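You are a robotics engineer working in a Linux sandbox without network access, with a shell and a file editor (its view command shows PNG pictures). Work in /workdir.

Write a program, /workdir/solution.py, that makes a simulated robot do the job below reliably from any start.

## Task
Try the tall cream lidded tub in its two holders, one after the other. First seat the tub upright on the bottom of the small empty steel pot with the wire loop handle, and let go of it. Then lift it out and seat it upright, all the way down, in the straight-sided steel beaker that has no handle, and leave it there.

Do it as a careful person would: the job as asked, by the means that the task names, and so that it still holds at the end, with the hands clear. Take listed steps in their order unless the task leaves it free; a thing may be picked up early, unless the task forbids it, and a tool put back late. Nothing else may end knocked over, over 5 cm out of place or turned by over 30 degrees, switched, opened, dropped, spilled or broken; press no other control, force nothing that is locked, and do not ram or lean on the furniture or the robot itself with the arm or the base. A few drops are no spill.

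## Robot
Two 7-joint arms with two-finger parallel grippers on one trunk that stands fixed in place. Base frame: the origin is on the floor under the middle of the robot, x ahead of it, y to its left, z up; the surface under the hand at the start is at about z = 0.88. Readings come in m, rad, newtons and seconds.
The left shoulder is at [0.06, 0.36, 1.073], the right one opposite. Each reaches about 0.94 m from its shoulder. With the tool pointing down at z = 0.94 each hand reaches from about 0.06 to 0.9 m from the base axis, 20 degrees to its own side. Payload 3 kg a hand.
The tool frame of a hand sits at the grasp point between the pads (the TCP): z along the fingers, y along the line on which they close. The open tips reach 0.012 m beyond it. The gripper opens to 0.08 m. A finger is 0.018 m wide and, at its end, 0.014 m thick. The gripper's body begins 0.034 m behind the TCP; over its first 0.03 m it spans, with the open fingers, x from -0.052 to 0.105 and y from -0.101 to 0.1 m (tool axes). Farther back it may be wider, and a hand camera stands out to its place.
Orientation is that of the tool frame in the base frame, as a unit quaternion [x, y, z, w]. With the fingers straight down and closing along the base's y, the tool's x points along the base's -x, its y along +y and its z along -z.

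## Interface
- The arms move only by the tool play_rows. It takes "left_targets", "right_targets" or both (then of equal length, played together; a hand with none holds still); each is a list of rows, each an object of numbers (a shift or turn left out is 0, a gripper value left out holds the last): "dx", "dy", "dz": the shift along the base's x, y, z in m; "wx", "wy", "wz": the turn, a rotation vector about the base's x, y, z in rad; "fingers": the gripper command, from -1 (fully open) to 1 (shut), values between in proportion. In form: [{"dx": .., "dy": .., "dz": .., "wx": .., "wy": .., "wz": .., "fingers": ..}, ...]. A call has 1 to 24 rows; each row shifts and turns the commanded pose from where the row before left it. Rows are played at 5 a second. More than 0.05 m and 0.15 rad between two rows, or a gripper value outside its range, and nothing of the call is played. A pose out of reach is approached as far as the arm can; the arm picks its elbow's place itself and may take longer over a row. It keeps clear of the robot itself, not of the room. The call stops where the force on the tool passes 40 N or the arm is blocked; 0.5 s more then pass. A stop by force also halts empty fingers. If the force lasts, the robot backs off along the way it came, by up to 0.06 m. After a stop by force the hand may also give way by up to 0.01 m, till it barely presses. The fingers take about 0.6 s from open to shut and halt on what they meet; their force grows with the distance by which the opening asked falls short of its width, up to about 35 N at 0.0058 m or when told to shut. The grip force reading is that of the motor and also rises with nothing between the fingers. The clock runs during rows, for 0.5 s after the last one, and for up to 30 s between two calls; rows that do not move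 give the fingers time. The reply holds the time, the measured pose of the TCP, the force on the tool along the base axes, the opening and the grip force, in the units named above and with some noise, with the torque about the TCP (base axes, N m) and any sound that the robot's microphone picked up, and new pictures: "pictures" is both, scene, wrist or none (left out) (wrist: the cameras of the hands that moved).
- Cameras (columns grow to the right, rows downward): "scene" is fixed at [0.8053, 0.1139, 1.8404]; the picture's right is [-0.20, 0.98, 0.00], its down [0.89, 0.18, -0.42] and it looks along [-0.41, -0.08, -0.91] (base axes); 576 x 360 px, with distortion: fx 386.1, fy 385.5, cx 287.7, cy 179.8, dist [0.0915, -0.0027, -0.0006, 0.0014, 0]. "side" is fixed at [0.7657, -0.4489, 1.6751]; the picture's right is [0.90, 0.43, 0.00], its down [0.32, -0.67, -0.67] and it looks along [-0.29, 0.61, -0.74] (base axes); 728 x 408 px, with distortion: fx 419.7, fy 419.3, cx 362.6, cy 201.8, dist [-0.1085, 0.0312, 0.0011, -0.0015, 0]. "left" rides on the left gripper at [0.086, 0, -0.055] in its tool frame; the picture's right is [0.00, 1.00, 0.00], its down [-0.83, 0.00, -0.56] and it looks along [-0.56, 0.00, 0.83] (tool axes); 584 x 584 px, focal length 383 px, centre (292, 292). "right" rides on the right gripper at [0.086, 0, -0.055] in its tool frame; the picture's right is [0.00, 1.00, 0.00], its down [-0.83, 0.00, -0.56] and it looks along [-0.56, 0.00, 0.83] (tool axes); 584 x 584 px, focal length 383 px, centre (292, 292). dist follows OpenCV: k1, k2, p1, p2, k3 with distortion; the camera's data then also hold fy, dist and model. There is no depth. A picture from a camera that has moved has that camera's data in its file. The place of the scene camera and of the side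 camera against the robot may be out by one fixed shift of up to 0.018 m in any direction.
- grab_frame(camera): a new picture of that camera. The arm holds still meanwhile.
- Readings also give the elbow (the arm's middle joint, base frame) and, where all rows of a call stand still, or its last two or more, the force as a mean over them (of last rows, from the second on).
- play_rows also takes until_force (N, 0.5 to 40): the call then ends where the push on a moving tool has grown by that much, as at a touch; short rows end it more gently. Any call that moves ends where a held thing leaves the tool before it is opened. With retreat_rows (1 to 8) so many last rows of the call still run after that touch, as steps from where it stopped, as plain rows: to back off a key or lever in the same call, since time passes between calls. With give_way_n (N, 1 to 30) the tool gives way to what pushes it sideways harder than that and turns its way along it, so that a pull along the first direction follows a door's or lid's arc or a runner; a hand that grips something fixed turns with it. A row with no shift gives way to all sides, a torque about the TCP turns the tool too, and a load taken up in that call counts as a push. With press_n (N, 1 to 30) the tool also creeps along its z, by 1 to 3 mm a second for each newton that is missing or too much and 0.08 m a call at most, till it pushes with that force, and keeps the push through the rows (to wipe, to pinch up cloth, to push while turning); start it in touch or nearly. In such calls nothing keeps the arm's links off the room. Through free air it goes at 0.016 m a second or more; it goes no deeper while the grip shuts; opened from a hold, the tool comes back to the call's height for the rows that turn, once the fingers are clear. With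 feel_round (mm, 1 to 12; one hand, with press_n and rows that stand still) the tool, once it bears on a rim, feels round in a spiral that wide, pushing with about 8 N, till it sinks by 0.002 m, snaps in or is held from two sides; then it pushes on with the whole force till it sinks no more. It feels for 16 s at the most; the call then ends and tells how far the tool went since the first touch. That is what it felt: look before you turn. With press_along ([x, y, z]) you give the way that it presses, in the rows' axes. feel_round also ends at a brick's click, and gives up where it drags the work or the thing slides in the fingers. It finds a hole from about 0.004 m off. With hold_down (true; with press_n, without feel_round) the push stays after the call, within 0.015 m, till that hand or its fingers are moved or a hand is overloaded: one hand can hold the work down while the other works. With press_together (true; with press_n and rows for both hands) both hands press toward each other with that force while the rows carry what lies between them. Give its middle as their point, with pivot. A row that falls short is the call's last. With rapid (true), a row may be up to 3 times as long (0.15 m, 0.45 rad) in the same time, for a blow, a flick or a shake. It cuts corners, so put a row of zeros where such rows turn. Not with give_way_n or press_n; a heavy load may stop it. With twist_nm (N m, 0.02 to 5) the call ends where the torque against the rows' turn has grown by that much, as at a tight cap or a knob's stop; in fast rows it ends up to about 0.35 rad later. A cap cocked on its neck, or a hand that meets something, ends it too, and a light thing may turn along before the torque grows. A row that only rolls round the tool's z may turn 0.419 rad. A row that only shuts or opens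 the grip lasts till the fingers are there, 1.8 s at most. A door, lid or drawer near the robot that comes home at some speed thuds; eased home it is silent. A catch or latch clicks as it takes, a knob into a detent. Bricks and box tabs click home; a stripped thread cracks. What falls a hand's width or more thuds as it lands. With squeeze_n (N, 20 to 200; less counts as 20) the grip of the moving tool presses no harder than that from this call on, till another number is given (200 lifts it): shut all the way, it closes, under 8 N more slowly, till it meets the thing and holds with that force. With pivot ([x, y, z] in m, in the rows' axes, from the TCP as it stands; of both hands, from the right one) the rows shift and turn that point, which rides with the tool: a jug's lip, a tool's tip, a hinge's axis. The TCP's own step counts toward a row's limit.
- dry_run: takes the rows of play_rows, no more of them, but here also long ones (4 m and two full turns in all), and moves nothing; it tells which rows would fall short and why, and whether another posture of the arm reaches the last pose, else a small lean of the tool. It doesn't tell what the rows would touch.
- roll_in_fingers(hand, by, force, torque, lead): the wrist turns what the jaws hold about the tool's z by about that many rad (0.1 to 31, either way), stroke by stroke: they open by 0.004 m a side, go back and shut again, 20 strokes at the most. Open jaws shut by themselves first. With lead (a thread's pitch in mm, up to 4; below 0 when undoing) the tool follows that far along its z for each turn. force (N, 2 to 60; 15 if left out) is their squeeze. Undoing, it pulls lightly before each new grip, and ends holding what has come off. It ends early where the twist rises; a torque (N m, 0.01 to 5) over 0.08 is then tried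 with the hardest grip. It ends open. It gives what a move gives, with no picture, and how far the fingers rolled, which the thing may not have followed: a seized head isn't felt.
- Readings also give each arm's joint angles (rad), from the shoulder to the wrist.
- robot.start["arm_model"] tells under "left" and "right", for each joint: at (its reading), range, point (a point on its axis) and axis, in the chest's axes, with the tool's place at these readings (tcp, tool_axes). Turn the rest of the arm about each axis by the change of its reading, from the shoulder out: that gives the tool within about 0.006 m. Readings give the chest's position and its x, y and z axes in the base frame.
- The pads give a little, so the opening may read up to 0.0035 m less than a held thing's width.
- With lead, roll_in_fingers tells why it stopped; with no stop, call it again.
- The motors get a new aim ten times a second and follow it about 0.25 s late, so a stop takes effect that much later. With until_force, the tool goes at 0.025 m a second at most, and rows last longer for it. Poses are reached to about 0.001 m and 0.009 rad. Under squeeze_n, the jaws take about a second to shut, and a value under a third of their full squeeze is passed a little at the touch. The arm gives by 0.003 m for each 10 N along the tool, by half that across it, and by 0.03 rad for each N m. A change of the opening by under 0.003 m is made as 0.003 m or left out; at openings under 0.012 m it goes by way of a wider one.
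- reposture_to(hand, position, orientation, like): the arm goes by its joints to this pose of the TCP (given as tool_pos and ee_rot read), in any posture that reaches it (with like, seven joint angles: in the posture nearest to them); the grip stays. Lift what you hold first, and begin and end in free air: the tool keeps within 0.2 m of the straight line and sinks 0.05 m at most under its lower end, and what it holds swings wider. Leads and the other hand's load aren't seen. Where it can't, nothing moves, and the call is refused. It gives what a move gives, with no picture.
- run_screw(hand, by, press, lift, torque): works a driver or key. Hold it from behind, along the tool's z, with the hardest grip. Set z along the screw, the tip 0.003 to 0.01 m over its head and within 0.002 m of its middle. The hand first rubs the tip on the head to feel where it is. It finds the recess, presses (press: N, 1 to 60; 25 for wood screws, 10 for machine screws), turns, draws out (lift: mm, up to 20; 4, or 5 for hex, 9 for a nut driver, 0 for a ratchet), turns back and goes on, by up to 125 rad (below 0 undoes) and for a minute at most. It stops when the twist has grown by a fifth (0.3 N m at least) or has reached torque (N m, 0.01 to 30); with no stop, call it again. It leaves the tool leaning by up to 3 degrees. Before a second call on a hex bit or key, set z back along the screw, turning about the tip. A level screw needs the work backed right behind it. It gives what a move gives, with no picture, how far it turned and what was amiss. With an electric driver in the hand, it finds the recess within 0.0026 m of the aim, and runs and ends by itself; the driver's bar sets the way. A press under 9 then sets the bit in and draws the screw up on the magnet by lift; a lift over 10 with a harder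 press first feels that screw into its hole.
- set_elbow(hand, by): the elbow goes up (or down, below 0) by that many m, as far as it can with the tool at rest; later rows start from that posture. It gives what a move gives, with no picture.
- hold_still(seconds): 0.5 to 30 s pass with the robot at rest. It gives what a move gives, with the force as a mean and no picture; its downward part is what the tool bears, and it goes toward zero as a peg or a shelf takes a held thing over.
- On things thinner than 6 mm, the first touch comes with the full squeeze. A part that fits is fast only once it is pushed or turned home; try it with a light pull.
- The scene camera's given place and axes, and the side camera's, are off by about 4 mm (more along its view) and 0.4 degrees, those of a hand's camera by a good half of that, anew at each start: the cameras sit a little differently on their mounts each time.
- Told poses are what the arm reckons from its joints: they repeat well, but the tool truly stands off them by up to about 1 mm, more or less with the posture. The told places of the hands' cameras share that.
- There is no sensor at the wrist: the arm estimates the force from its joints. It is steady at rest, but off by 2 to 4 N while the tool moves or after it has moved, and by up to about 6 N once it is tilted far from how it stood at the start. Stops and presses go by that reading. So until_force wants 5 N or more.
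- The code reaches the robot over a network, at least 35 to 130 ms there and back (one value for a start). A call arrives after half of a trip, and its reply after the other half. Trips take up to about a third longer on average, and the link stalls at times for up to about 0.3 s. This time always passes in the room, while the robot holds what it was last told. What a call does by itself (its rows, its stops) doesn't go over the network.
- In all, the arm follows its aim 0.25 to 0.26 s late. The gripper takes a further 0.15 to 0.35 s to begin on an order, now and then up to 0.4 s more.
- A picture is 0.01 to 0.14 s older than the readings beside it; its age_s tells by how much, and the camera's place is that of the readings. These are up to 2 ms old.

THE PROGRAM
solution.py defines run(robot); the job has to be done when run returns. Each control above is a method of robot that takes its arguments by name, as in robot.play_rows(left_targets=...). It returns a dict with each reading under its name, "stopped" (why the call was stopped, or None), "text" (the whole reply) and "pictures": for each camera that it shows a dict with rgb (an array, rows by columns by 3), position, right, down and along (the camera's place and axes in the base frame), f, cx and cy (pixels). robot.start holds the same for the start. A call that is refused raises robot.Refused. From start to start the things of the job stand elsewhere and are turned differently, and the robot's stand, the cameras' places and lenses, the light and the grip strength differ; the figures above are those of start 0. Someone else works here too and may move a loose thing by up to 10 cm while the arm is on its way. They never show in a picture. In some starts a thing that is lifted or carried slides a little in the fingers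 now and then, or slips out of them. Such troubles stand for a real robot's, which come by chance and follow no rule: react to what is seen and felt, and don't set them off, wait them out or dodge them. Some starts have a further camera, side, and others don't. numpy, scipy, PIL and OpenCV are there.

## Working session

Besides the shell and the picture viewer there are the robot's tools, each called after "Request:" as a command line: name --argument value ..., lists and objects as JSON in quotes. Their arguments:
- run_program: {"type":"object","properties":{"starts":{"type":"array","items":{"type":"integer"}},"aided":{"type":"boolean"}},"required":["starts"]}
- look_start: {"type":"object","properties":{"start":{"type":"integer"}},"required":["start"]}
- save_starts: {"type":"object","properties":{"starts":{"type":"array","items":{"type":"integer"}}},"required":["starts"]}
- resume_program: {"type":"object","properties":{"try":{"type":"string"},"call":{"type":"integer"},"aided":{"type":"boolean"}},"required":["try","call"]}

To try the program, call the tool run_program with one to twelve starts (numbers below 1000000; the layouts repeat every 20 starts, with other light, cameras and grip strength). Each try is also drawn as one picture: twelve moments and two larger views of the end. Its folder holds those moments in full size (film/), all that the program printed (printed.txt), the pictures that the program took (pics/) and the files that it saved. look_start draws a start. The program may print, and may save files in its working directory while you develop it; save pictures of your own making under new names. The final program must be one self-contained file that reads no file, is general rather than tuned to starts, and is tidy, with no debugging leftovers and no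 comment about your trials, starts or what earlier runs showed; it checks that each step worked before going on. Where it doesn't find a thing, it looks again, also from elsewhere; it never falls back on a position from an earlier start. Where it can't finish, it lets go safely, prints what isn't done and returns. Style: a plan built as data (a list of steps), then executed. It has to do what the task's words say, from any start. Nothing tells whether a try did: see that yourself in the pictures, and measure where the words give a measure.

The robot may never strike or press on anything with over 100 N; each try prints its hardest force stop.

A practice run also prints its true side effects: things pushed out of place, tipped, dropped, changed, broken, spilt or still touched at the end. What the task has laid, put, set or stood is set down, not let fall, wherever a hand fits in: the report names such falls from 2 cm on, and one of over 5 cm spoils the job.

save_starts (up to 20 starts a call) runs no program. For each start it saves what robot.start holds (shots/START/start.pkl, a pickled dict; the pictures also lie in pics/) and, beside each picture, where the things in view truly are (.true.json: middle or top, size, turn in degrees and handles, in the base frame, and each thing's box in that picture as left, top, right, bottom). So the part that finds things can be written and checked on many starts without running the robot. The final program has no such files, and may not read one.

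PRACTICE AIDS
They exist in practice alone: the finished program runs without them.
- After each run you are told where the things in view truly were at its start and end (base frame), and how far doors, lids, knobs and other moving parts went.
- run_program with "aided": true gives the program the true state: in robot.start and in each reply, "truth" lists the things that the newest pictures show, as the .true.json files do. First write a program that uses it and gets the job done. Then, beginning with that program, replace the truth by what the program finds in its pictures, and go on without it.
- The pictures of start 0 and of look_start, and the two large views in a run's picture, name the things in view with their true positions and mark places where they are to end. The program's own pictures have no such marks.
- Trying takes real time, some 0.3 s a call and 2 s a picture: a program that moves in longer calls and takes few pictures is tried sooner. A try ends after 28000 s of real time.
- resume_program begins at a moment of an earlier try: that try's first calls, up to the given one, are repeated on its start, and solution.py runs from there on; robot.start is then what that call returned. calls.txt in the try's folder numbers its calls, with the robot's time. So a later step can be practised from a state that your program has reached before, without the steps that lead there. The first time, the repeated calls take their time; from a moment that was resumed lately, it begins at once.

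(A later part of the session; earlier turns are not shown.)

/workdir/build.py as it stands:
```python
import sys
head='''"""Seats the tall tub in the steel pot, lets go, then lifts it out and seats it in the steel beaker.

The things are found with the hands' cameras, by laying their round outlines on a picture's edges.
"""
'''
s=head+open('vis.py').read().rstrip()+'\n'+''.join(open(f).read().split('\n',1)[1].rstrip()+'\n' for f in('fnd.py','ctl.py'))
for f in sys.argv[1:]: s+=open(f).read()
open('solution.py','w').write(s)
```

```bash
cd /workdir && cat dev.py && cat mkfault.py && cat fault.py | head -30
```

```text
# ================= dev harness
import os, pickle
_run = run
class Spy:
    def __init__(s, robot):
        s._r, s.start, s.Refused, s.truth, s.t = robot, robot.start, robot.Refused, {}, 0
        s.note(robot.start); s.log = []
    def note(s, r):
        s.t = r.get('time_s', s.t)
        for t in r.get('truth') or []:
            k = t['name'], 'top' in t
            if k in s.truth and 'centre' in t and t['name'] in ('steel beaker', 'melting pot', 'clean paper cup', 'kitchen timer') + (() if JOB and JOB[0].arm.load else ('tall tub',)):
                d = np.array(t['centre']) - s.truth[k]['centre']
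                if np.linalg.norm(d[:2]) > 0.004: print('  MOVED', t['name'], d.round(3), s.t)
            s.truth[k] = t
        return r
    def __getattr__(s, n):
        def f(**k):
            r = s.note(getattr(s._r, n)(**k))
            if n == 'grab_frame':
                import sys
                fr = sys._getframe(2); tag = fr.f_code.co_name + '<' + fr.f_back.f_code.co_name
                a = JOB[0].arms[k['camera'] == 'right']
                s.log.append(dict(tag=tag, pictures=r['pictures'], truth=list(s.truth.values()), shift=a.camera_shift, read={k: v for k, v in a.reading.items() if k not in ('pictures', 'text', 'truth')}))
            HOOK(s, n, k, r)
            return r
        return f
JOB = []; NOTES = []
def HOOK(s, n, k, r): pass
_init = Job.__init__
def _i(self, robot): _init(self, robot); JOB[:] = [self]; self.spy = robot
Job.__init__ = _i
def wrap(cls, name, fmt):
    g = getattr(cls, name)
    def f(self, *a, **k):
        r = g(self, *a, **k); t = fmt(self, r, *a, **k)
        if t: NOTES.append(t)
        return r
    setattr(cls, name, f)
mm = lambda v: ','.join('%.1f' % x for x in np.ravel(v) * 1e3)
wrap(Job, 'calibrate', lambda s, r, lean: 'cal(%s)' % mm(s.arm.camera_shift))
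wrap(Arm, 'least_lean', lambda s, r, *p: '| %s%.2f' % (s.side[0], r))
wrap(Job, 'room_for_tub', lambda s, r: 'SPOT%s' % r[:2].round(3))
wrap(Job, 'look_over_table', lambda s, r, *a: 'v')
wrap(Job, 'sight', lambda s, r, v, sh: '%s%d' % (sh.name[0], 100 * support_of(r)))
wrap(Arm, 'tub_at_fingers', lambda s, r, v, e: 'h%d/%d/%d' % (100 * r.support, round(1e3 * (r.top[2] - s.pose.position[2])), round(np.degrees(r.tilt))) if r else 'hNone')
def _sits(s, r, view, tub, holder):
    seen = fit(view, shifted_to_edges(view, s.things[holder], grid(*[span(0.006, 0.001)] * 2, [0.0])), range(2))
    return 'SIT%s(%d %s)' % ('' if r else '-NO', 100 * seen.support, mm([apart(seen.top, tub.top), tub.foot[2] - TABLE_Z - holder.seat]))
wrap(Job, 'sits_in', _sits)
def run(robot):
    spy = Spy(robot)
    try: _run(spy)
    finally:
        print(' '.join(NOTES)); pickle.dump(spy.log, open('log.pkl', 'wb'))
import pickle,sys
F=eval(sys.argv[1])
M={tuple(pickle.load(open(f'shots/{s}/start.pkl','rb'))['left_tool_pos']):(s,f) for s,f in F.items()}
open('fault.py','w').write('FAULTS='+repr(M)+'''
_run2 = run
def once(cls, name, when, act, before=False):
    g = getattr(cls, name); done = []
    def f(self, *a, **k):
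        go = not done and when(self, *a)
        if go: done.append(1)
        if go and before: act(self)
        r = g(self, *a, **k)
        if go and not before: act(self)
        return r
    setattr(cls, name, f)
def nudge(arm, d):
    p = arm.pose; arm.move(Pose(p.position + np.append(d, 0), p.turn))
def run(robot):
    global LEANS
    key = min(FAULTS, key=lambda k: np.linalg.norm(np.subtract(k, robot.start['left_tool_pos'])))
    print('FAULT', FAULTS[key]); SH = dict(tub=TUB, pot=POT, beaker=BEAKER)
    for kind, what, d in FAULTS[key][1]:
        if kind == 'belief':
            def act(j, what=what, d=d): t = j.things[SH[what]]; t.top = t.top + np.append(d, 0)
            once(Arm, 'least_lean', lambda a, *p: True, lambda a, act=act: act(JOB[0])) if what == 'tub' else once(Job, 'take_tub', lambda j, h, what=what: h.name == what, act)
        if kind == 'late':
            def act(j, what=what, d=d): t = j.things[SH[what]]; t.top = t.top + np.append(d, 0); nudge(j.arm, d)
            once(Job, 'line_up', lambda j, h, what=what: h.name == what, act)
        if kind == 'latetub':
            once(Arm, 'sink', lambda a, *x: True, lambda a, d=d: nudge(a, d), True)
        if kind == 'slack':
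            def act(a, d=d):
                if d[1] < 0.1: a.go(np.array([0, 0, d[1], 0, 0, 0.]), .02)
                else: a.go(np.array([0, 0, TRAVEL_Z - a.pose.position[2], 0, 0, 0.]), .02)
                a.play([{'fingers': d[0]}] + [{}] * 5); a.play([{'dy': .02}] * 3 + [{'dy': -.02}] * 3)
                NOTES.append('SLACK(%s)' % a.reading[a.side + '_width'])
            once(Arm, 'rise', lambda a: a.load is not None, act, True)
        if kind == 'leans': LEANS = d
    _run2(robot)
''')
FAULTS={(0.6264, 0.1558, 1.2044): (27, [('slack', '', (-0.57, 1))]), (0.5625, 0.1818, 1.193): (22, [('late', 'pot', (0.0, 0.1)), ('late', 'beaker', (0.0, -0.1))]), (0.5243, 0.3405, 1.1967): (31, [('belief', 'tub', (0.1, 0)), ('belief', 'pot', (0.03, -0.09)), ('belief', 'beaker', (-0.03, -0.09))]), (0.4616, 0.1496, 1.2559): (36, [('belief', 'tub', (-0.1, 0)), ('late', 'beaker', (0.007, 0))])}
_run2 = run
def once(cls, name, when, act, before=False):
    g = getattr(cls, name); done = []
    def f(self, *a, **k):
        go = not done and when(self, *a)
        if go: done.append(1)
        if go and before: act(self)
        r = g(self, *a, **k)
        if go and not before: act(self)
        return r
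    setattr(cls, name, f)
def nudge(arm, d):
    p = arm.pose; arm.move(Pose(p.position + np.append(d, 0), p.turn))
def run(robot):
    global LEANS
    key = min(FAULTS, key=lambda k: np.linalg.norm(np.subtract(k, robot.start['left_tool_pos'])))
    print('FAULT', FAULTS[key]); SH = dict(tub=TUB, pot=POT, beaker=BEAKER)
    for kind, what, d in FAULTS[key][1]:
        if kind == 'belief':
            def act(j, what=what, d=d): t = j.things[SH[what]]; t.top = t.top + np.append(d, 0)
            once(Arm, 'least_lean', lambda a, *p: True, lambda a, act=act: act(JOB[0])) if what == 'tub' else once(Job, 'take_tub', lambda j, h, what=what: h.name == what, act)
        if kind == 'late':
            def act(j, what=what, d=d): t = j.things[SH[what]]; t.top = t.top + np.append(d, 0); nudge(j.arm, d)
            once(Job, 'line_up', lambda j, h, what=what: h.name == what, act)
        if kind == 'latetub':
            once(Arm, 'sink', lambda a, *x: True, lambda a, d=d: nudge(a, d), True)
        if kind == 'slack':
            def act(a, d=d):
                if d[1] < 0.1: a.go(np.array([0, 0, d[1], 0, 0, 0.]), .02)
```

```bash
cd /workdir && python build.py dev.py && wc -l solution.py
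```

```text
825 solution.py
```

Request:
run_program --starts '[203,207,213,214,215,216,217,218,219,200,201,202]'

```text
start 203: the program ran to its end; ended at 137 s after 96 calls; force stops 0; side effects: none; picture: runs/014_start203/film.png
truly, at the start (base frame, m): tall tub middle [0.677, -0.255, 0.941], turned -137.0 degrees; melting pot top [0.635, 0.177, 0.884], turned 156.0 degrees; steel beaker top [0.503, -0.056, 0.884], turned 139.0 degrees; tall tub lid middle [0.677, -0.255, 1.001], turned -137.0 degrees; dial middle [0.745, -0.35, 0.928], turned to 0.0 degrees (shut 0.0, open 355.0); melting pot middle [0.595, 0.195, 0.909], turned 156.0 degrees; kitchen timer middle [0.745, -0.35, 0.897], turned -90.0 degrees; kitchen scale tare button middle [0.729, -0.55, 0.899], slid to -0.0 (shut 0.0, open 0.002); steel beaker middle [0.503, -0.056, 0.917], turned 139.0 degrees; used wick tab middle [0.903, 0.106, 0.958], turned 90.0 degrees; used wick tab middle [0.913, 0.115, 0.958], turned 90.0 degrees; used wick tab middle [0.911, 0.092, 0.958], turned 90.0 degrees; dye bottle cap middle [0.859, 0.279, 0.932], turned 125.0 degrees; used wick tab middle [0.907, 0.06, 0.958], turned 90.0 degrees; chopstick middle [0.922, 0.033, 0.975], turned 150.0 degrees; used wick tab middle [0.926, 0.113, 0.958], turned 90.0 degrees
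truly, at the end (base frame, m): tall tub middle [0.503, -0.055, 0.957], turned -118.0 degrees; melting pot top [0.635, 0.177, 0.884], turned 156.0 degrees; steel beaker top [0.503, -0.055, 0.884], turned 139.0 degrees
truly, parts that move: dial turns from 0 (shut) to 355 (open) degrees: 0 at the start, 0 to 0 on the way, 0 at the end; kitchen scale tare button slides from 0 (shut) to 2 (open) mm: -0 at the start, -0 to -0 on the way, -0 at the end; lamp key slides from 0 (shut) to 2 (open) mm: -0 at the start, -0 to -0 on the way, -0 at the end
Done: the tub stood in the pot, and now stands in the beaker.
v v | r0.00 t90 t96 cal(0.9,1.2,-5.9) t95 h84/25/0 h81/25/0 h85/15/0 SPOT[0.546 0.04 ] h89/16/0 | l0.00 t91 t93 cal(0.5,-2.0,0.9) t93 h88/25/0 h87/26/0 h87/26/0 p98 h88/26/0 p99 h80/26/0 SIT(78 1.0,0.7) t86 SIT(99 1.7,0.4) | l0.00 t83 h78/25/0 h85/25/0 h86/25/0 b79 h87/25/0 b85 h84/25/0 SIT(81 0.9,0.8) t89 SIT(85 0.2,0.5)

start 207: the program ran to its end; ended at 177 s after 118 calls; force stops 0; side effects: none; picture: runs/014_start207/film.png
truly, at the start (base frame, m): tall tub middle [0.538, -0.296, 0.941], turned -113.0 degrees; melting pot top [0.746, 0.118, 0.884], turned 111.0 degrees; steel beaker top [0.658, -0.146, 0.884], turned 107.0 degrees; tall tub lid middle [0.538, -0.296, 1.001], turned -113.0 degrees; melting pot middle [0.73, 0.159, 0.909], turned 111.0 degrees; fragrance bottle cap middle [0.874, 0.293, 0.964], turned 100.0 degrees; dye bottle cap middle [0.859, 0.229, 0.932], turned 125.0 degrees; fragrance bottle cap middle [0.862, 0.322, 0.964], turned 100.0 degrees; clean paper cup middle [0.734, 0.36, 0.916], turned -158.0 degrees; dye bottle cap middle [0.864, 0.264, 0.932], turned 56.0 degrees; dye bottle cap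 middle [0.887, 0.23, 0.932], turned 91.0 degrees; dye bottle cap middle [0.887, 0.252, 0.932], turned 128.0 degrees; dye bottle middle [0.859, 0.229, 0.91], turned 125.0 degrees; flower glass middle [0.877, 0.173, 0.913], turned 101.0 degrees; dye bottle middle [0.864, 0.264, 0.91], turned 56.0 degrees; fragrance bottle middle [0.874, 0.293, 0.926], turned 100.0 degrees
truly, at the end (base frame, m): tall tub middle [0.658, -0.146, 0.957], turned -101.0 degrees; melting pot top [0.746, 0.118, 0.884], turned 111.0 degrees; steel beaker top [0.658, -0.146, 0.884], turned 107.0 degrees
truly, parts that move: dial turns from 0 (shut) to 355 (open) degrees: 0 at the start, 0 to 0 on the way, 0 at the end; lamp key slides from 0 (shut) to 2 (open) mm: -0 at the start, -0 to -0 on the way, -0 at the end; kitchen scale tare button slides from 0 (shut) to 2 (open) mm: -0 at the start, -0 to -0 on the way, -0 at the end
Done: the tub stood in the pot, and now stands in the beaker.
v v | r0.00 t83 t95 cal(4.8,-0.5,-0.7) t89 h83/25/0 h84/25/0 h84/26/0 SPOT[0.53 0.  ] h84/25/0 | l0.00 t87 t93 cal(-0.7,-0.4,3.4) t94 h88/25/0 h89/25/1 h82/26/0 p90 h83/26/0 p95 h80/26/0 SIT(85 1.2,0.9) t82 SIT(92 0.4,0.9) | l0.00 t85 h79/25/1 h84/24/0 h87/24/0 SPOT[ 0.534 -0.002] h88/24/0 | r0.00 t91 h82/24/0 h85/25/1 h81/25/0 b96 h81/25/0 b77 h79/25/0 SIT(80 0.4,0.7) t84 SIT(86 0.5,0.6)

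start 213: the program ran to its end; ended at 129 s after 93 calls; force stops 0; side effects: none; picture: runs/014_start213/film.png
truly, at the start (base frame, m): tall tub middle [0.618, -0.179, 0.941], turned 53.0 degrees; melting pot top [0.678, 0.186, 0.884], turned -142.0 degrees; steel beaker top [0.482, -0.08, 0.884], turned 144.0 degrees; tall tub lid middle [0.618, -0.179, 1.001], turned 53.0 degrees; melting pot middle [0.643, 0.159, 0.909], turned -142.0 degrees; clean paper cup middle [0.684, 0.31, 0.916], turned -158.0 degrees; steel beaker middle [0.482, -0.08, 0.917], turned 144.0 degrees; fragrance bottle cap middle [0.812, 0.272, 0.964], turned 100.0 degrees; fragrance bottle cap middle [0.824, 0.244, 0.964], turned 100.0 degrees; dye bottle cap middle [0.809, 0.179, 0.932], turned 125.0 degrees; lamp key middle [0.77, -0.214, 0.94], slid to -0.0 (shut 0.0, open 0.002); dye bottle cap middle [0.814, 0.214, 0.932], turned 56.0 degrees; dial middle [0.695, -0.45, 0.928], turned to 0.0 degrees (shut 0.0, open 355.0); fragrance bottle middle [0.812, 0.272, 0.926], turned 100.0 degrees; candle wick middle [0.799, 0.296, 0.916], turned 90.0 degrees; dye bottle middle [0.809, 0.179, 0.91], turned 125.0 degrees
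truly, at the end (base frame, m): tall tub middle [0.482, -0.08, 0.957], turned 62.0 degrees; melting pot top [0.678, 0.186, 0.884], turned -142.0 degrees; fan blades middle [0.396, 0.874, 1.1], turned to 0.0 degrees (shut 0.0, open 360.0)
truly, parts that move: lamp key slides from 0 (shut) to 2 (open) mm: -0 at the start, -0 to -0 on the way, -0 at the end; dial turns from 0 (shut) to 355 (open) degrees: 0 at the start, 0 to 0 on the way, 0 at the end; fan blades turns from 0 (shut) to 360 (open) degrees: 0 at the start, 0 to 0 on the way, 0 at the end
Done: the tub stood in the pot, and now stands in the beaker.
v v | r0.00 t93 t98 cal(1.6,1.2,-3.6) t96 h87/25/0 h84/25/0 h84/25/0 SPOT[0.534 0.004] h91/25/0 | l0.00 t87 t94 cal(2.1,-0.9,-1.5) t92 h86/25/0 h82/26/0 h81/25/0 p96 h79/26/0 SIT(95 0.5,0.9) t82 SIT(99 0.9,0.1) | l0.00 t84 h77/26/0 h74/16/1 h75/15/0 b93 h76/15/0 b92 h71/15/0 SIT(81 0.2,0.1) t86 SIT(87 0.9,0.7)

start 214: the program ran to its end; ended at 176 s after 119 calls; force stops 0; side effects: none; picture: runs/014_start214/film.png
truly, at the start (base frame, m): tall tub middle [0.534, -0.219, 0.941], turned 74.0 degrees; melting pot top [0.478, 0.36, 0.884], turned 118.0 degrees; steel beaker top [0.654, -0.138, 0.884], turned -92.0 degrees; tall tub lid middle [0.534, -0.219, 1.001], turned 74.0 degrees; steel beaker middle [0.654, -0.138, 0.917], turned -92.0 degrees; clean paper cup middle [0.684, 0.36, 0.916], turned -158.0 degrees; fragrance bottle cap middle [0.812, 0.322, 0.964], turned 100.0 degrees; fragrance bottle cap middle [0.824, 0.293, 0.964], turned 100.0 degrees; melting pot middle [0.457, 0.399, 0.909], turned 118.0 degrees; lamp key middle [0.77, -0.165, 0.94], slid to -0.0 (shut 0.0, open 0.002); dye bottle cap middle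 [0.814, 0.264, 0.932], turned 56.0 degrees; dye bottle cap middle [0.809, 0.229, 0.932], turned 125.0 degrees; fragrance bottle middle [0.812, 0.322, 0.926], turned 100.0 degrees; dye bottle cap middle [0.837, 0.252, 0.932], turned 128.0 degrees; fragrance bottle middle [0.824, 0.293, 0.926], turned 100.0 degrees; candle wick middle [0.799, 0.346, 0.916], turned 90.0 degrees
truly, at the end (base frame, m): tall tub middle [0.654, -0.139, 0.957], turned 77.0 degrees; melting pot top [0.478, 0.36, 0.884], turned 118.0 degrees; steel beaker top [0.654, -0.138, 0.884], turned -92.0 degrees; fan blades middle [0.396, 0.924, 1.1], turned to 0.0 degrees (shut 0.0, open 360.0); melting pot middle [0.457, 0.399, 0.909], turned 118.0 degrees
truly, parts that move: lamp key slides from 0 (shut) to 2 (open) mm: -0 at the start, -0 to -0 on the way, -0 at the end; fan blades turns from 0 (shut) to 360 (open) degrees: 0 at the start, 0 to 0 on the way, 0 at the end; dial turns from 0 (shut) to 355 (open) degrees: 0 at the start, 0 to 0 on the way, 0 at the end
Done: the tub stood in the pot, and now stands in the beaker.
v v | r0.00 t92 t96 cal(2.3,4.1,-1.5) t94 h83/25/0 h89/26/0 h86/26/0 SPOT[0.532 0.   ] h89/26/0 | l0.00 t92 t95 cal(0.5,0.8,-0.5) t95 h90/25/0 h87/25/0 h85/25/0 p97 h85/25/0 p96 h80/25/0 SIT(79 0.9,1.1) t92 SIT(99 0.2,0.4) | l0.00 t94 h80/26/1 h84/25/0 h87/25/0 SPOT[ 0.534 -0.006] h91/26/0 | r0.00 t96 h86/26/0 h88/26/0 h89/26/1 b93 h85/26/0 b79 h87/26/0 SIT(80 0.6,1.1) t79 SIT(84 0.5,1.0)

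start 215: the program ran to its end; ended at 90 s after 66 calls; force stops 0; side effects: none; picture: runs/014_start215/film.png
truly, at the start (base frame, m): tall tub middle [0.48, -0.091, 0.941], turned 150.0 degrees; melting pot top [0.708, 0.181, 0.884], turned 171.0 degrees; steel beaker top [0.635, -0.017, 0.884], turned 35.0 degrees; tall tub lid middle [0.48, -0.091, 1.001], turned 150.0 degrees; clean paper cup middle [0.734, 0.31, 0.916], turned -158.0 degrees; melting pot middle [0.665, 0.188, 0.909], turned 171.0 degrees; fragrance bottle cap middle [0.862, 0.272, 0.964], turned 100.0 degrees; sponge middle [0.725, 0.52, 0.896]; fragrance bottle cap middle [0.874, 0.243, 0.964], turned 100.0 degrees; candle wick middle [0.847, 0.31, 0.916], turned 90.0 degrees; candle wick middle [0.846, 0.338, 0.916], turned 90.0 degrees; candle wick middle [0.848, 0.324, 0.916], turned 90.0 degrees; candle wick middle [0.849, 0.296, 0.916], turned 90.0 degrees; fragrance bottle middle [0.862, 0.272, 0.926], turned 100.0 degrees; dye bottle cap middle [0.864, 0.214, 0.932], turned 56.0 degrees; lamp key middle [0.82, -0.215, 0.94], slid to -0.0 (shut 0.0, open 0.002)
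truly, at the end (base frame, m): tall tub middle [0.635, -0.017, 0.957], turned 164.0 degrees; melting pot top [0.708, 0.181, 0.884], turned 171.0 degrees; steel beaker top [0.634, -0.017, 0.884], turned 34.0 degrees
truly, parts that move: lamp key slides from 0 (shut) to 2 (open) mm: -0 at the start, -0 to -0 on the way, -0 at the end; dial turns from 0 (shut) to 355 (open) degrees: 0 at the start, 0 to 0 on the way, 0 at the end
Done: the tub stood in the pot, and now stands in the beaker.
v v | l0.00 t88 t97 cal(0.0,0.3,-0.3) t96 h88/25/0 h87/26/0 h83/26/0 p93 h83/26/0 p94 h83/26/0 SIT(89 0.5,0.2) t81 SIT(98 0.6,0.0) | l0.00 t88 h76/25/0 h82/25/0 h86/25/0 b96 h88/25/0 b82 h82/25/0 SIT(85 0.6,0.5) t85 SIT(86 0.4,0.1)

start 216: the program ran to its end; ended at 89 s after 69 calls; force stops 0; side effects: none; picture: runs/014_start216/film.png
truly, at the start (base frame, m): tall tub middle [0.442, -0.031, 0.941], turned 25.0 degrees; melting pot top [0.599, 0.104, 0.884], turned 22.0 degrees; steel beaker top [0.606, -0.07, 0.884], turned -11.0 degrees; lamp key middle [0.77, -0.214, 0.94], slid to -0.0 (shut 0.0, open 0.002); steel beaker middle [0.606, -0.07, 0.917], turned -11.0 degrees; tall tub lid middle [0.442, -0.031, 1.001], turned 25.0 degrees; dome lamp middle [0.809, -0.221, 0.913], turned 102.0 degrees; chopstick middle [0.872, -0.067, 0.975], turned 150.0 degrees; cut wick end middle [0.865, -0.08, 0.957], turned 97.0 degrees; cut wick end middle [0.851, -0.045, 0.957], turned 131.0 degrees; dial middle [0.695, -0.45, 0.928], turned to 0.0 degrees (shut 0.0, open 355.0); chopstick middle [0.882, -0.058, 0.974], turned 152.0 degrees; used wick tab middle [0.858, -0.04, 0.958], turned 90.0 degrees; fragrance bottle cap middle [0.812, 0.272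, 0.964], turned 100.0 degrees; cut wick end middle [0.891, -0.084, 0.957], turned -95.0 degrees; used wick tab middle [0.877, -0.057, 0.958], turned 90.0 degrees
truly, at the end (base frame, m): tall tub middle [0.606, -0.07, 0.957], turned 37.0 degrees; melting pot top [0.599, 0.104, 0.884], turned 22.0 degrees; fan blades middle [0.396, 0.874, 1.1], turned to 0.0 degrees (shut 0.0, open 360.0)
truly, parts that move: lamp key slides from 0 (shut) to 2 (open) mm: -0 at the start, -0 to -0 on the way, -0 at the end; dial turns from 0 (shut) to 355 (open) degrees: 0 at the start, 0 to 0 on the way, 0 at the end; fan blades turns from 0 (shut) to 360 (open) degrees: 0 at the start, 0 to 0 on the way, 0 at the end
Done: the tub stood in the pot, and now stands in the beaker.
v v | l0.00 t88 t96 cal(0.8,1.1,-2.8) t96 h87/25/0 h87/26/0 h75/15/0 p97 h76/15/0 p98 h78/16/0 SIT(88 0.1,0.1) t90 SIT(98 0.9,0.2) | l0.00 t89 h82/25/0 h75/15/0 h78/15/0 b89 h76/15/0 b77 h75/15/0 SIT(80 0.5,0.2) t87 SIT(87 0.5,0.5)

start 217: the program ran to its end; ended at 99 s after 73 calls; force stops 0; side effects: none; picture: runs/014_start217/film.png
truly, at the start (base frame, m): tall tub middle [0.522, -0.294, 0.941], turned -7.0 degrees; melting pot top [0.419, -0.038, 0.884], turned -98.0 degrees; steel beaker top [0.458, 0.09, 0.884], turned -77.0 degrees; tall tub lid middle [0.522, -0.294, 1.001], turned -7.0 degrees; dye bottle cap middle [0.759, 0.179, 0.932], turned 125.0 degrees; used wick tab middle [0.803, 0.006, 0.958], turned 90.0 degrees; cut wick end middle [0.796, -0.013, 0.956], turned 130.0 degrees; fragrance bottle cap middle [0.774, 0.243, 0.964], turned 100.0 degrees; used wick tab middle [0.813, 0.015, 0.958], turned 90.0 degrees; used wick tab middle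 [0.79, -0.028, 0.958], turned 90.0 degrees; used wick tab middle [0.811, -0.008, 0.958], turned 90.0 degrees; cut wick end middle [0.816, -0.001, 0.956], turned 128.0 degrees; cut wick end middle [0.808, -0.023, 0.956], turned -161.0 degrees; used wick tab middle [0.826, 0.013, 0.958], turned 90.0 degrees; dye bottle cap middle [0.787, 0.18, 0.932], turned 91.0 degrees; dye bottle cap middle [0.764, 0.214, 0.932], turned 56.0 degrees
truly, at the end (base frame, m): tall tub middle [0.457, 0.09, 0.957], turned 41.0 degrees; melting pot top [0.419, -0.038, 0.884], turned -98.0 degrees; fan blades middle [0.346, 0.874, 1.1], turned to 0.0 degrees (shut 0.0, open 360.0)
truly, parts that move: dial turns from 0 (shut) to 355 (open) degrees: 0 at the start, 0 to 0 on the way, 0 at the end; lamp key slides from 0 (shut) to 2 (open) mm: -0 at the start, -0 to -0 on the way, -0 at the end; fan blades turns from 0 (shut) to 360 (open) degrees: 0 at the start, 0 to 0 on the way, 0 at the end
Done: the tub stood in the pot, and now stands in the beaker.
v v | r0.00 t89 t95 cal(-0.5,0.6,-2.4) t95 h86/26/0 h87/26/0 h87/26/1 p90 h87/26/0 p88 h87/26/0 SIT(90 0.8,0.7) t88 SIT(98 0.8,0.4) | l0.00 t83 t89 cal(-1.8,-2.8,1.7) t95 h84/25/0 h87/25/0 h90/25/0 b86 h90/25/0 b92 h88/25/0 SIT(84 0.6,0.3) t89 SIT(85 0.3,-0.3)

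start 218: the program ran to its end; ended at 91 s after 66 calls; force stops 0; side effects: none; picture: runs/014_start218/film.png
truly, at the start (base frame, m): tall tub middle [0.418, -0.228, 0.941], turned 122.0 degrees; melting pot top [0.491, 0.25, 0.884], turned 58.0 degrees; steel beaker top [0.58, -0.027, 0.884], turned -59.0 degrees; tall tub lid middle [0.418, -0.228, 1.001], turned 122.0 degrees; dial middle [0.695, -0.4, 0.928], turned to 0.0 degrees (shut 0.0, open 355.0); melting pot middle [0.515, 0.287, 0.909], turned 58.0 degrees; kitchen timer middle [0.695, -0.4, 0.897], turned -90.0 degrees; lamp key middle [0.77, -0.165, 0.94], slid to -0.0 (shut 0.0, open 0.002); steel beaker middle [0.58, -0.027, 0.917], turned -59.0 degrees; clean paper cup middle [0.684, 0.36, 0.916], turned -158.0 degrees; dye bottle cap middle [0.809, 0.229, 0.932], turned 125.0 degrees; dome lamp middle [0.809, -0.171, 0.913], turned 102.0 degrees; fragrance bottle cap middle [0.824, 0.293, 0.964], turned 100.0 degrees; fragrance bottle cap middle [0.812, 0.322, 0.964], turned 100.0 degrees; dye bottle cap middle [0.814, 0.264, 0.932], turned 56.0 degrees; dye bottle cap middle [0.837, 0.23, 0.932], turned 91.0 degrees
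truly, at the end (base frame, m): tall tub middle [0.58, -0.027, 0.957], turned 145.0 degrees; melting pot top [0.491, 0.25, 0.884], turned 58.0 degrees
truly, parts that move: dial turns from 0 (shut) to 355 (open) degrees: 0 at the start, 0 to 0 on the way, 0 at the end; lamp key slides from 0 (shut) to 2 (open) mm: -0 at the start, -0 to -0 on the way, -0 at the end; kitchen scale tare button slides from 0 (shut) to 2 (open) mm: -0 at the start, -0 to -0 on the way, -0 at the end
Done: the tub stood in the pot, and now stands in the beaker.
v v | l0.00 t81 t93 cal(-2.4,-1.1,3.6) t93 h88/25/0 h87/26/0 h86/26/0 p92 h86/26/0 p93 h82/26/0 SIT(91 0.2,-0.4) t91 SIT(99 0.7,-0.7) | l0.00 t92 h81/25/0 h85/25/0 h86/25/0 b71 h87/25/0 b84 h83/26/0 SIT(82 0.4,0.2) t86 SIT(88 0.4,-0.2)

start 219: the program ran to its end; ended at 144 s after 96 calls; force stops 0; side effects: none; picture: runs/014_start219/film.png
truly, at the start (base frame, m): tall tub middle [0.548, -0.232, 0.941], turned 46.0 degrees; melting pot top [0.606, 0.431, 0.884], turned 169.0 degrees; steel beaker top [0.691, 0.0, 0.884], turned -93.0 degrees; tall tub lid middle [0.548, -0.232, 1.001], turned 46.0 degrees; melting pot middle [0.563, 0.44, 0.909], turned 169.0 degrees; clean paper cup middle [0.734, 0.41, 0.916], turned -158.0 degrees; fragrance bottle cap middle [0.862, 0.372, 0.964], turned 100.0 degrees; fragrance bottle cap middle [0.874, 0.344, 0.964], turned 100.0 degrees; dye bottle cap middle [0.859, 0.279, 0.932], turned 125.0 degrees; dye bottle cap middle [0.864, 0.314, 0.932], turned 56.0 degrees; fragrance bottle middle [0.862, 0.372, 0.926], turned 100.0 degrees; dye bottle middle [0.859, 0.279, 0.91], turned 125.0 degrees; dye bottle cap middle [0.887, 0.302, 0.932], turned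 128.0 degrees; dye bottle cap middle [0.887, 0.281, 0.932], turned 91.0 degrees; fragrance bottle middle [0.874, 0.344, 0.926], turned 100.0 degrees; candle wick middle [0.849, 0.396, 0.916], turned 90.0 degrees
truly, at the end (base frame, m): tall tub middle [0.692, -0.001, 0.957], turned 76.0 degrees; melting pot top [0.606, 0.431, 0.884], turned 169.0 degrees; steel beaker top [0.692, 0.0, 0.884], turned -92.0 degrees
truly, parts that move: dial turns from 0 (shut) to 355 (open) degrees: 0 at the start, 0 to 0 on the way, 0 at the end; lamp key slides from 0 (shut) to 2 (open) mm: -0 at the start, -0 to -0 on the way, -0 at the end; kitchen scale tare button slides from 0 (shut) to 2 (open) mm: -0 at the start, -0 to -0 on the way, -0 at the end
Done: the tub stood in the pot, and now stands in the beaker.
v v | r0.00 t88 t97 cal(4.0,-2.4,-5.2) t96 h86/25/0 h85/25/0 h87/25/0 SPOT[0.532 0.002] h88/25/0 | l0.00 t89 t92 cal(0.1,0.5,1.3) t91 h91/25/0 h89/25/0 h85/26/0 p96 h85/26/0 p97 h83/25/0 SIT(96 1.2,0.3) t87 SIT(97 0.2,-0.1) | l0.00 t90 h79/25/1 h86/25/1 h86/25/0 b92 h87/25/0 b77 h85/25/0 SIT(79 0.5,0.6) t85 SIT(87 0.3,0.5)

start 200: the program ran to its end; ended at 108 s after 74 calls; force stops 0; side effects: none; picture: runs/014_start200/film.png
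truly, at the start (base frame, m): tall tub middle [0.717, 0.026, 0.941], turned -145.0 degrees; melting pot top [0.578, 0.293, 0.884], turned 74.0 degrees; steel beaker top [0.508, -0.179, 0.884], turned 101.0 degrees; dial middle [0.745, -0.4, 0.928], turned to 0.0 degrees (shut 0.0, open 355.0); melting pot middle [0.59, 0.335, 0.909], turned 74.0 degrees; steel beaker middle [0.508, -0.179, 0.917], turned 101.0 degrees; lamp key middle [0.82, -0.164, 0.94], slid to -0.0 (shut 0.0, open 0.002); tall tub lid middle [0.717, 0.026, 1.001], turned -145.0 degrees; kitchen timer middle [0.745, -0.4, 0.897], turned -90.0 degrees; dome lamp middle [0.859, -0.171, 0.913], turned 102.0 degrees; clean paper cup middle [0.734, 0.36, 0.916], turned -158.0 degrees
truly, at the end (base frame, m): tall tub middle [0.508, -0.179, 0.957], turned -168.0 degrees; melting pot top [0.578, 0.293, 0.884], turned 74.0 degrees
truly, parts that move: dial turns from 0 (shut) to 355 (open) degrees: 0 at the start, 0 to 0 on the way, 0 at the end; lamp key slides from 0 (shut) to 2 (open) mm: -0 at the start, -0 to -0 on the way, -0 at the end
Done: the tub stood in the pot, and now stands in the beaker.
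v v v v | l0.00 t92 t89 cal(-0.8,2.7,3.4) t89 h88/25/0 h88/26/0 h86/25/0 p98 h88/26/0 p97 h81/26/0 SIT(81 0.1,0.7) t89 SIT(99 1.4,-0.0) | l0.00 t93 h72/21/4 h86/26/0 h89/26/0 b85 h89/26/0 b88 h82/26/0 SIT(82 0.2,1.2) t86 SIT(87 0.3,0.7)

start 201: the program ran to its end; ended at 107 s after 74 calls; force stops 0; side effects: none; picture: runs/014_start201/film.png
truly, at the start (base frame, m): tall tub middle [0.693, -0.313, 0.941], turned 29.0 degrees; melting pot top [0.513, 0.198, 0.884], turned 150.0 degrees; steel beaker top [0.458, -0.092, 0.884], turned -168.0 degrees; tall tub lid middle [0.693, -0.313, 1.001], turned 29.0 degrees; melting pot middle [0.475, 0.22, 0.909], turned 150.0 degrees; steel beaker middle [0.458, -0.092, 0.917], turned -168.0 degrees; dial middle [0.695, -0.4, 0.928], turned to 0.0 degrees (shut 0.0, open 355.0); fragrance bottle cap middle [0.824, 0.293, 0.964], turned 100.0 degrees; fragrance bottle cap middle [0.812, 0.322, 0.964], turned 100.0 degrees; dye bottle cap middle [0.809, 0.229, 0.932], turned 125.0 degrees; clean paper cup middle [0.684, 0.36, 0.916], turned -158.0 degrees; kitchen timer middle [0.695, -0.4, 0.897], turned -90.0 degrees; dye bottle cap middle [0.814, 0.264, 0.932], turned 56.0 degrees; lamp key middle [0.77, -0.165, 0.94], slid to -0.0 (shut 0.0, open 0.002); dye bottle cap middle [0.837, 0.23, 0.932], turned 91.0 degrees; dye bottle cap middle [0.837, 0.252, 0.932], turned 128.0 degrees
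truly, at the end (base frame, m): tall tub middle [0.458, -0.092, 0.957], turned 48.0 degrees; melting pot top [0.513, 0.198, 0.884], turned 150.0 degrees; steel beaker top [0.458, -0.092, 0.884], turned -169.0 degrees; fan blades middle [0.396, 0.924, 1.1], turned to 0.0 degrees (shut 0.0, open 360.0)
truly, parts that move: dial turns from 0 (shut) to 355 (open) degrees: 0 at the start, 0 to 0 on the way, 0 at the end; lamp key slides from 0 (shut) to 2 (open) mm: -0 at the start, -0 to -0 on the way, -0 at the end; fan blades turns from 0 (shut) to 360 (open) degrees: 0 at the start, 0 to 0 on the way, 0 at the end; kitchen scale tare button slides from 0 (shut) to 2 (open) mm: -0 at the start, -0 to -0 on the way, -0 at the end
Done: the tub stood in the pot, and now stands in the beaker.
v v | r0.00 t85 t93 cal(-5.2,-1.7,-2.4) t91 h88/25/0 h88/26/0 h84/26/0 p96 h84/25/0 p96 h83/26/0 SIT(94 0.4,0.6) t86 SIT(97 0.5,0.0) | l0.00 t85 t88 cal(-0.5,-2.1,-0.4) t92 h83/25/0 h75/15/0 h79/15/0 b71 h78/15/0 b89 h74/15/0 SIT(81 0.4,0.6) t89 SIT(87 0.5,0.8)

start 202: the program ran to its end; ended at 91 s after 66 calls; force stops 0; side effects: none; picture: runs/014_start202/film.png
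truly, at the start (base frame, m): tall tub middle [0.483, -0.154, 0.941], turned 106.0 degrees; melting pot top [0.555, 0.121, 0.884], turned 68.0 degrees; steel beaker top [0.488, -0.02, 0.884], turned 79.0 degrees; melting pot middle [0.571, 0.162, 0.909], turned 68.0 degrees; tall tub lid middle [0.483, -0.154, 1.001], turned 106.0 degrees; dial middle [0.695, -0.4, 0.928], turned to 0.0 degrees (shut 0.0, open 355.0); steel beaker middle [0.488, -0.02, 0.917], turned 79.0 degrees; kitchen timer middle [0.695, -0.4, 0.897], turned -90.0 degrees; lamp key middle [0.77, -0.165, 0.94], slid to -0.0 (shut 0.0, open 0.002); clean paper cup middle [0.684, 0.36, 0.916], turned -158.0 degrees; dye bottle cap middle [0.809, 0.229, 0.932], turned 125.0 degrees; fragrance bottle cap middle [0.824, 0.293, 0.964], turned 100.0 degrees; fragrance bottle cap middle [0.812, 0.322, 0.964], turned 100.0 degrees; dye bottle cap middle [0.814, 0.264, 0.932], turned 56.0 degrees; dye bottle middle [0.809, 0.229, 0.91], turned 125.0 degrees; dye bottle cap middle [0.837, 0.23, 0.932], turned 91.0 degrees
truly, at the end (base frame, m): tall tub middle [0.488, -0.021, 0.957], turned 115.0 degrees; melting pot top [0.555, 0.121, 0.884], turned 68.0 degrees
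truly, parts that move: dial turns from 0 (shut) to 355 (open) degrees: 0 at the start, 0 to 0 on the way, 0 at the end; lamp key slides from 0 (shut) to 2 (open) mm: -0 at the start, -0 to -0 on the way, -0 at the end; kitchen scale tare button slides from 0 (shut) to 2 (open) mm: -0 at the start, -0 to -0 on the way, -0 at the end
Done: the tub stood in the pot, and now stands in the beaker.
v v | l0.00 t87 t93 cal(-3.5,1.3,4.9) t90 h85/25/0 h89/26/0 h82/26/0 p97 h84/26/0 p96 h83/26/0 SIT(81 0.9,0.7) t92 SIT(96 0.3,0.0) | l0.00 t90 h82/25/1 h83/25/0 h87/24/1 b92 h85/25/0 b92 h79/25/0 SIT(84 0.6,1.0) t86 SIT(85 0.9,0.8)
```

View /workdir/runs/014_start214/film.png

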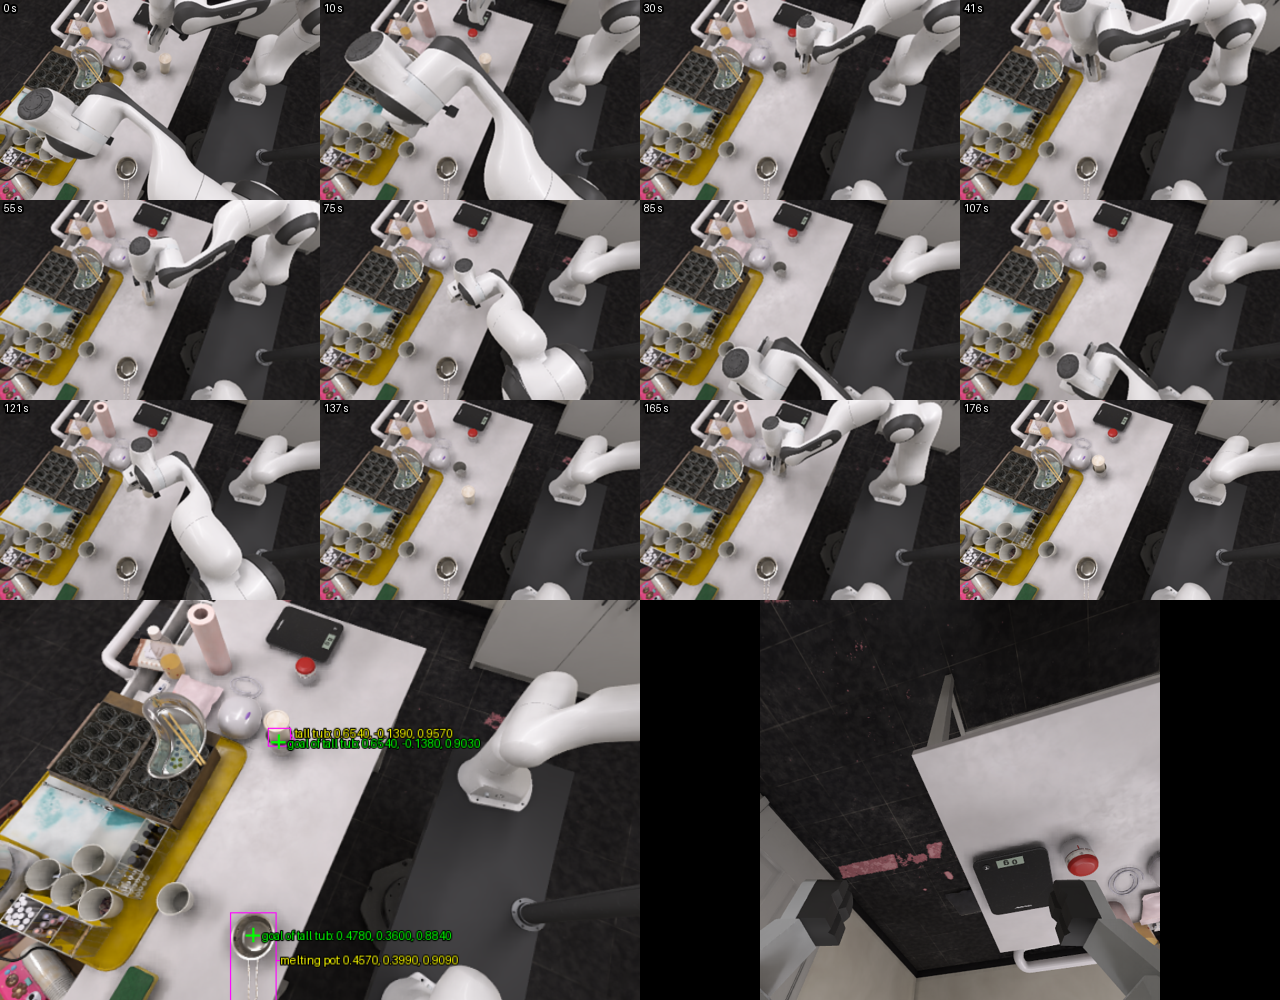

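```bash
cd /workdir && ls runs/014_start214 && cat runs/014_start214/calls.txt | head -130 | cut -c1-110
```

```text
calls.txt
film
film.png
log.pkl
pics
printed.txt
solution.py
1 3.7 s play_rows
2 5.1 s play_rows
3 5.8 s play_rows
4 5.9 s grab_frame
5 10.2 s play_rows
6 11.7 s play_rows
7 11.7 s grab_frame
8 15.9 s play_rows
9 16.0 s dry_run
10 18.8 s play_rows
11 19.5 s play_rows
12 19.5 s grab_frame
13 23.2 s play_rows
14 23.9 s play_rows
15 24.0 s grab_frame
16 25.5 s play_rows
17 26.2 s play_rows
18 26.3 s grab_frame
19 27.5 s play_rows
20 30.2 s play_rows
21 30.9 s play_rows
22 31.0 s grab_frame
23 33.5 s play_rows
24 35.3 s play_rows
25 36.0 s play_rows
26 36.1 s grab_frame
27 39.8 s play_rows
28 40.5 s play_rows
29 40.6 s grab_frame
30 43.4 s play_rows
31 48.9 s play_rows
32 49.7 s play_rows
33 49.8 s grab_frame
34 52.0 s play_rows
35 53.4 s play_rows
36 55.1 s play_rows
37 58.9 s play_rows
38 59.0 s dry_run
39 63.5 s play_rows
40 64.3 s play_rows
41 64.3 s grab_frame
42 67.9 s play_rows
43 68.6 s play_rows
44 68.7 s grab_frame
45 70.2 s play_rows
46 71.0 s play_rows
47 71.0 s grab_frame
48 72.2 s play_rows
49 75.0 s play_rows
50 75.7 s play_rows
51 75.8 s grab_frame
52 78.3 s play_rows
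53 80.0 s play_rows
54 80.8 s play_rows
55 80.9 s grab_frame
56 85.1 s play_rows
57 85.8 s play_rows
58 86.0 s grab_frame
59 87.5 s play_rows
60 88.2 s play_rows
61 88.3 s grab_frame
62 94.2 s play_rows
63 95.0 s play_rows
64 95.0 s grab_frame
65 97.2 s play_rows
66 98.5 s play_rows
67 100.3 s play_rows
68 101.0 s play_rows
69 101.1 s grab_frame
70 101.6 s dry_run
71 102.3 s play_rows
72 103.1 s play_rows
73 103.2 s grab_frame
74 104.3 s play_rows
75 107.1 s play_rows
76 107.8 s play_rows
77 107.9 s grab_frame
78 110.4 s play_rows
79 112.2 s play_rows
80 112.9 s play_rows
81 113.0 s grab_frame
82 117.6 s play_rows
83 118.4 s play_rows
84 118.4 s grab_frame
85 121.2 s play_rows
86 126.8 s play_rows
87 127.5 s play_rows
88 127.6 s grab_frame
89 129.6 s play_rows
90 131.0 s play_rows
91 132.7 s play_rows
92 136.6 s play_rows
93 136.7 s dry_run
94 141.2 s play_rows
95 142.7 s play_rows
96 142.8 s grab_frame
97 143.9 s play_rows
98 146.7 s play_rows
99 147.4 s play_rows
100 147.5 s grab_frame
101 150.0 s play_rows
102 151.8 s play_rows
103 152.5 s play_rows
104 152.6 s grab_frame
105 155.5 s play_rows
106 156.2 s play_rows
107 156.4 s grab_frame
108 158.1 s play_rows
109 158.8 s play_rows
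110 158.9 s grab_frame
111 164.6 s play_rows
112 165.3 s play_rows
113 165.4 s grab_frame
114 167.4 s play_rows
115 168.6 s play_rows
116 170.1 s play_rows
117 170.8 s play_rows
118 170.9 s grab_frame
119 175.6 s play_rows
```

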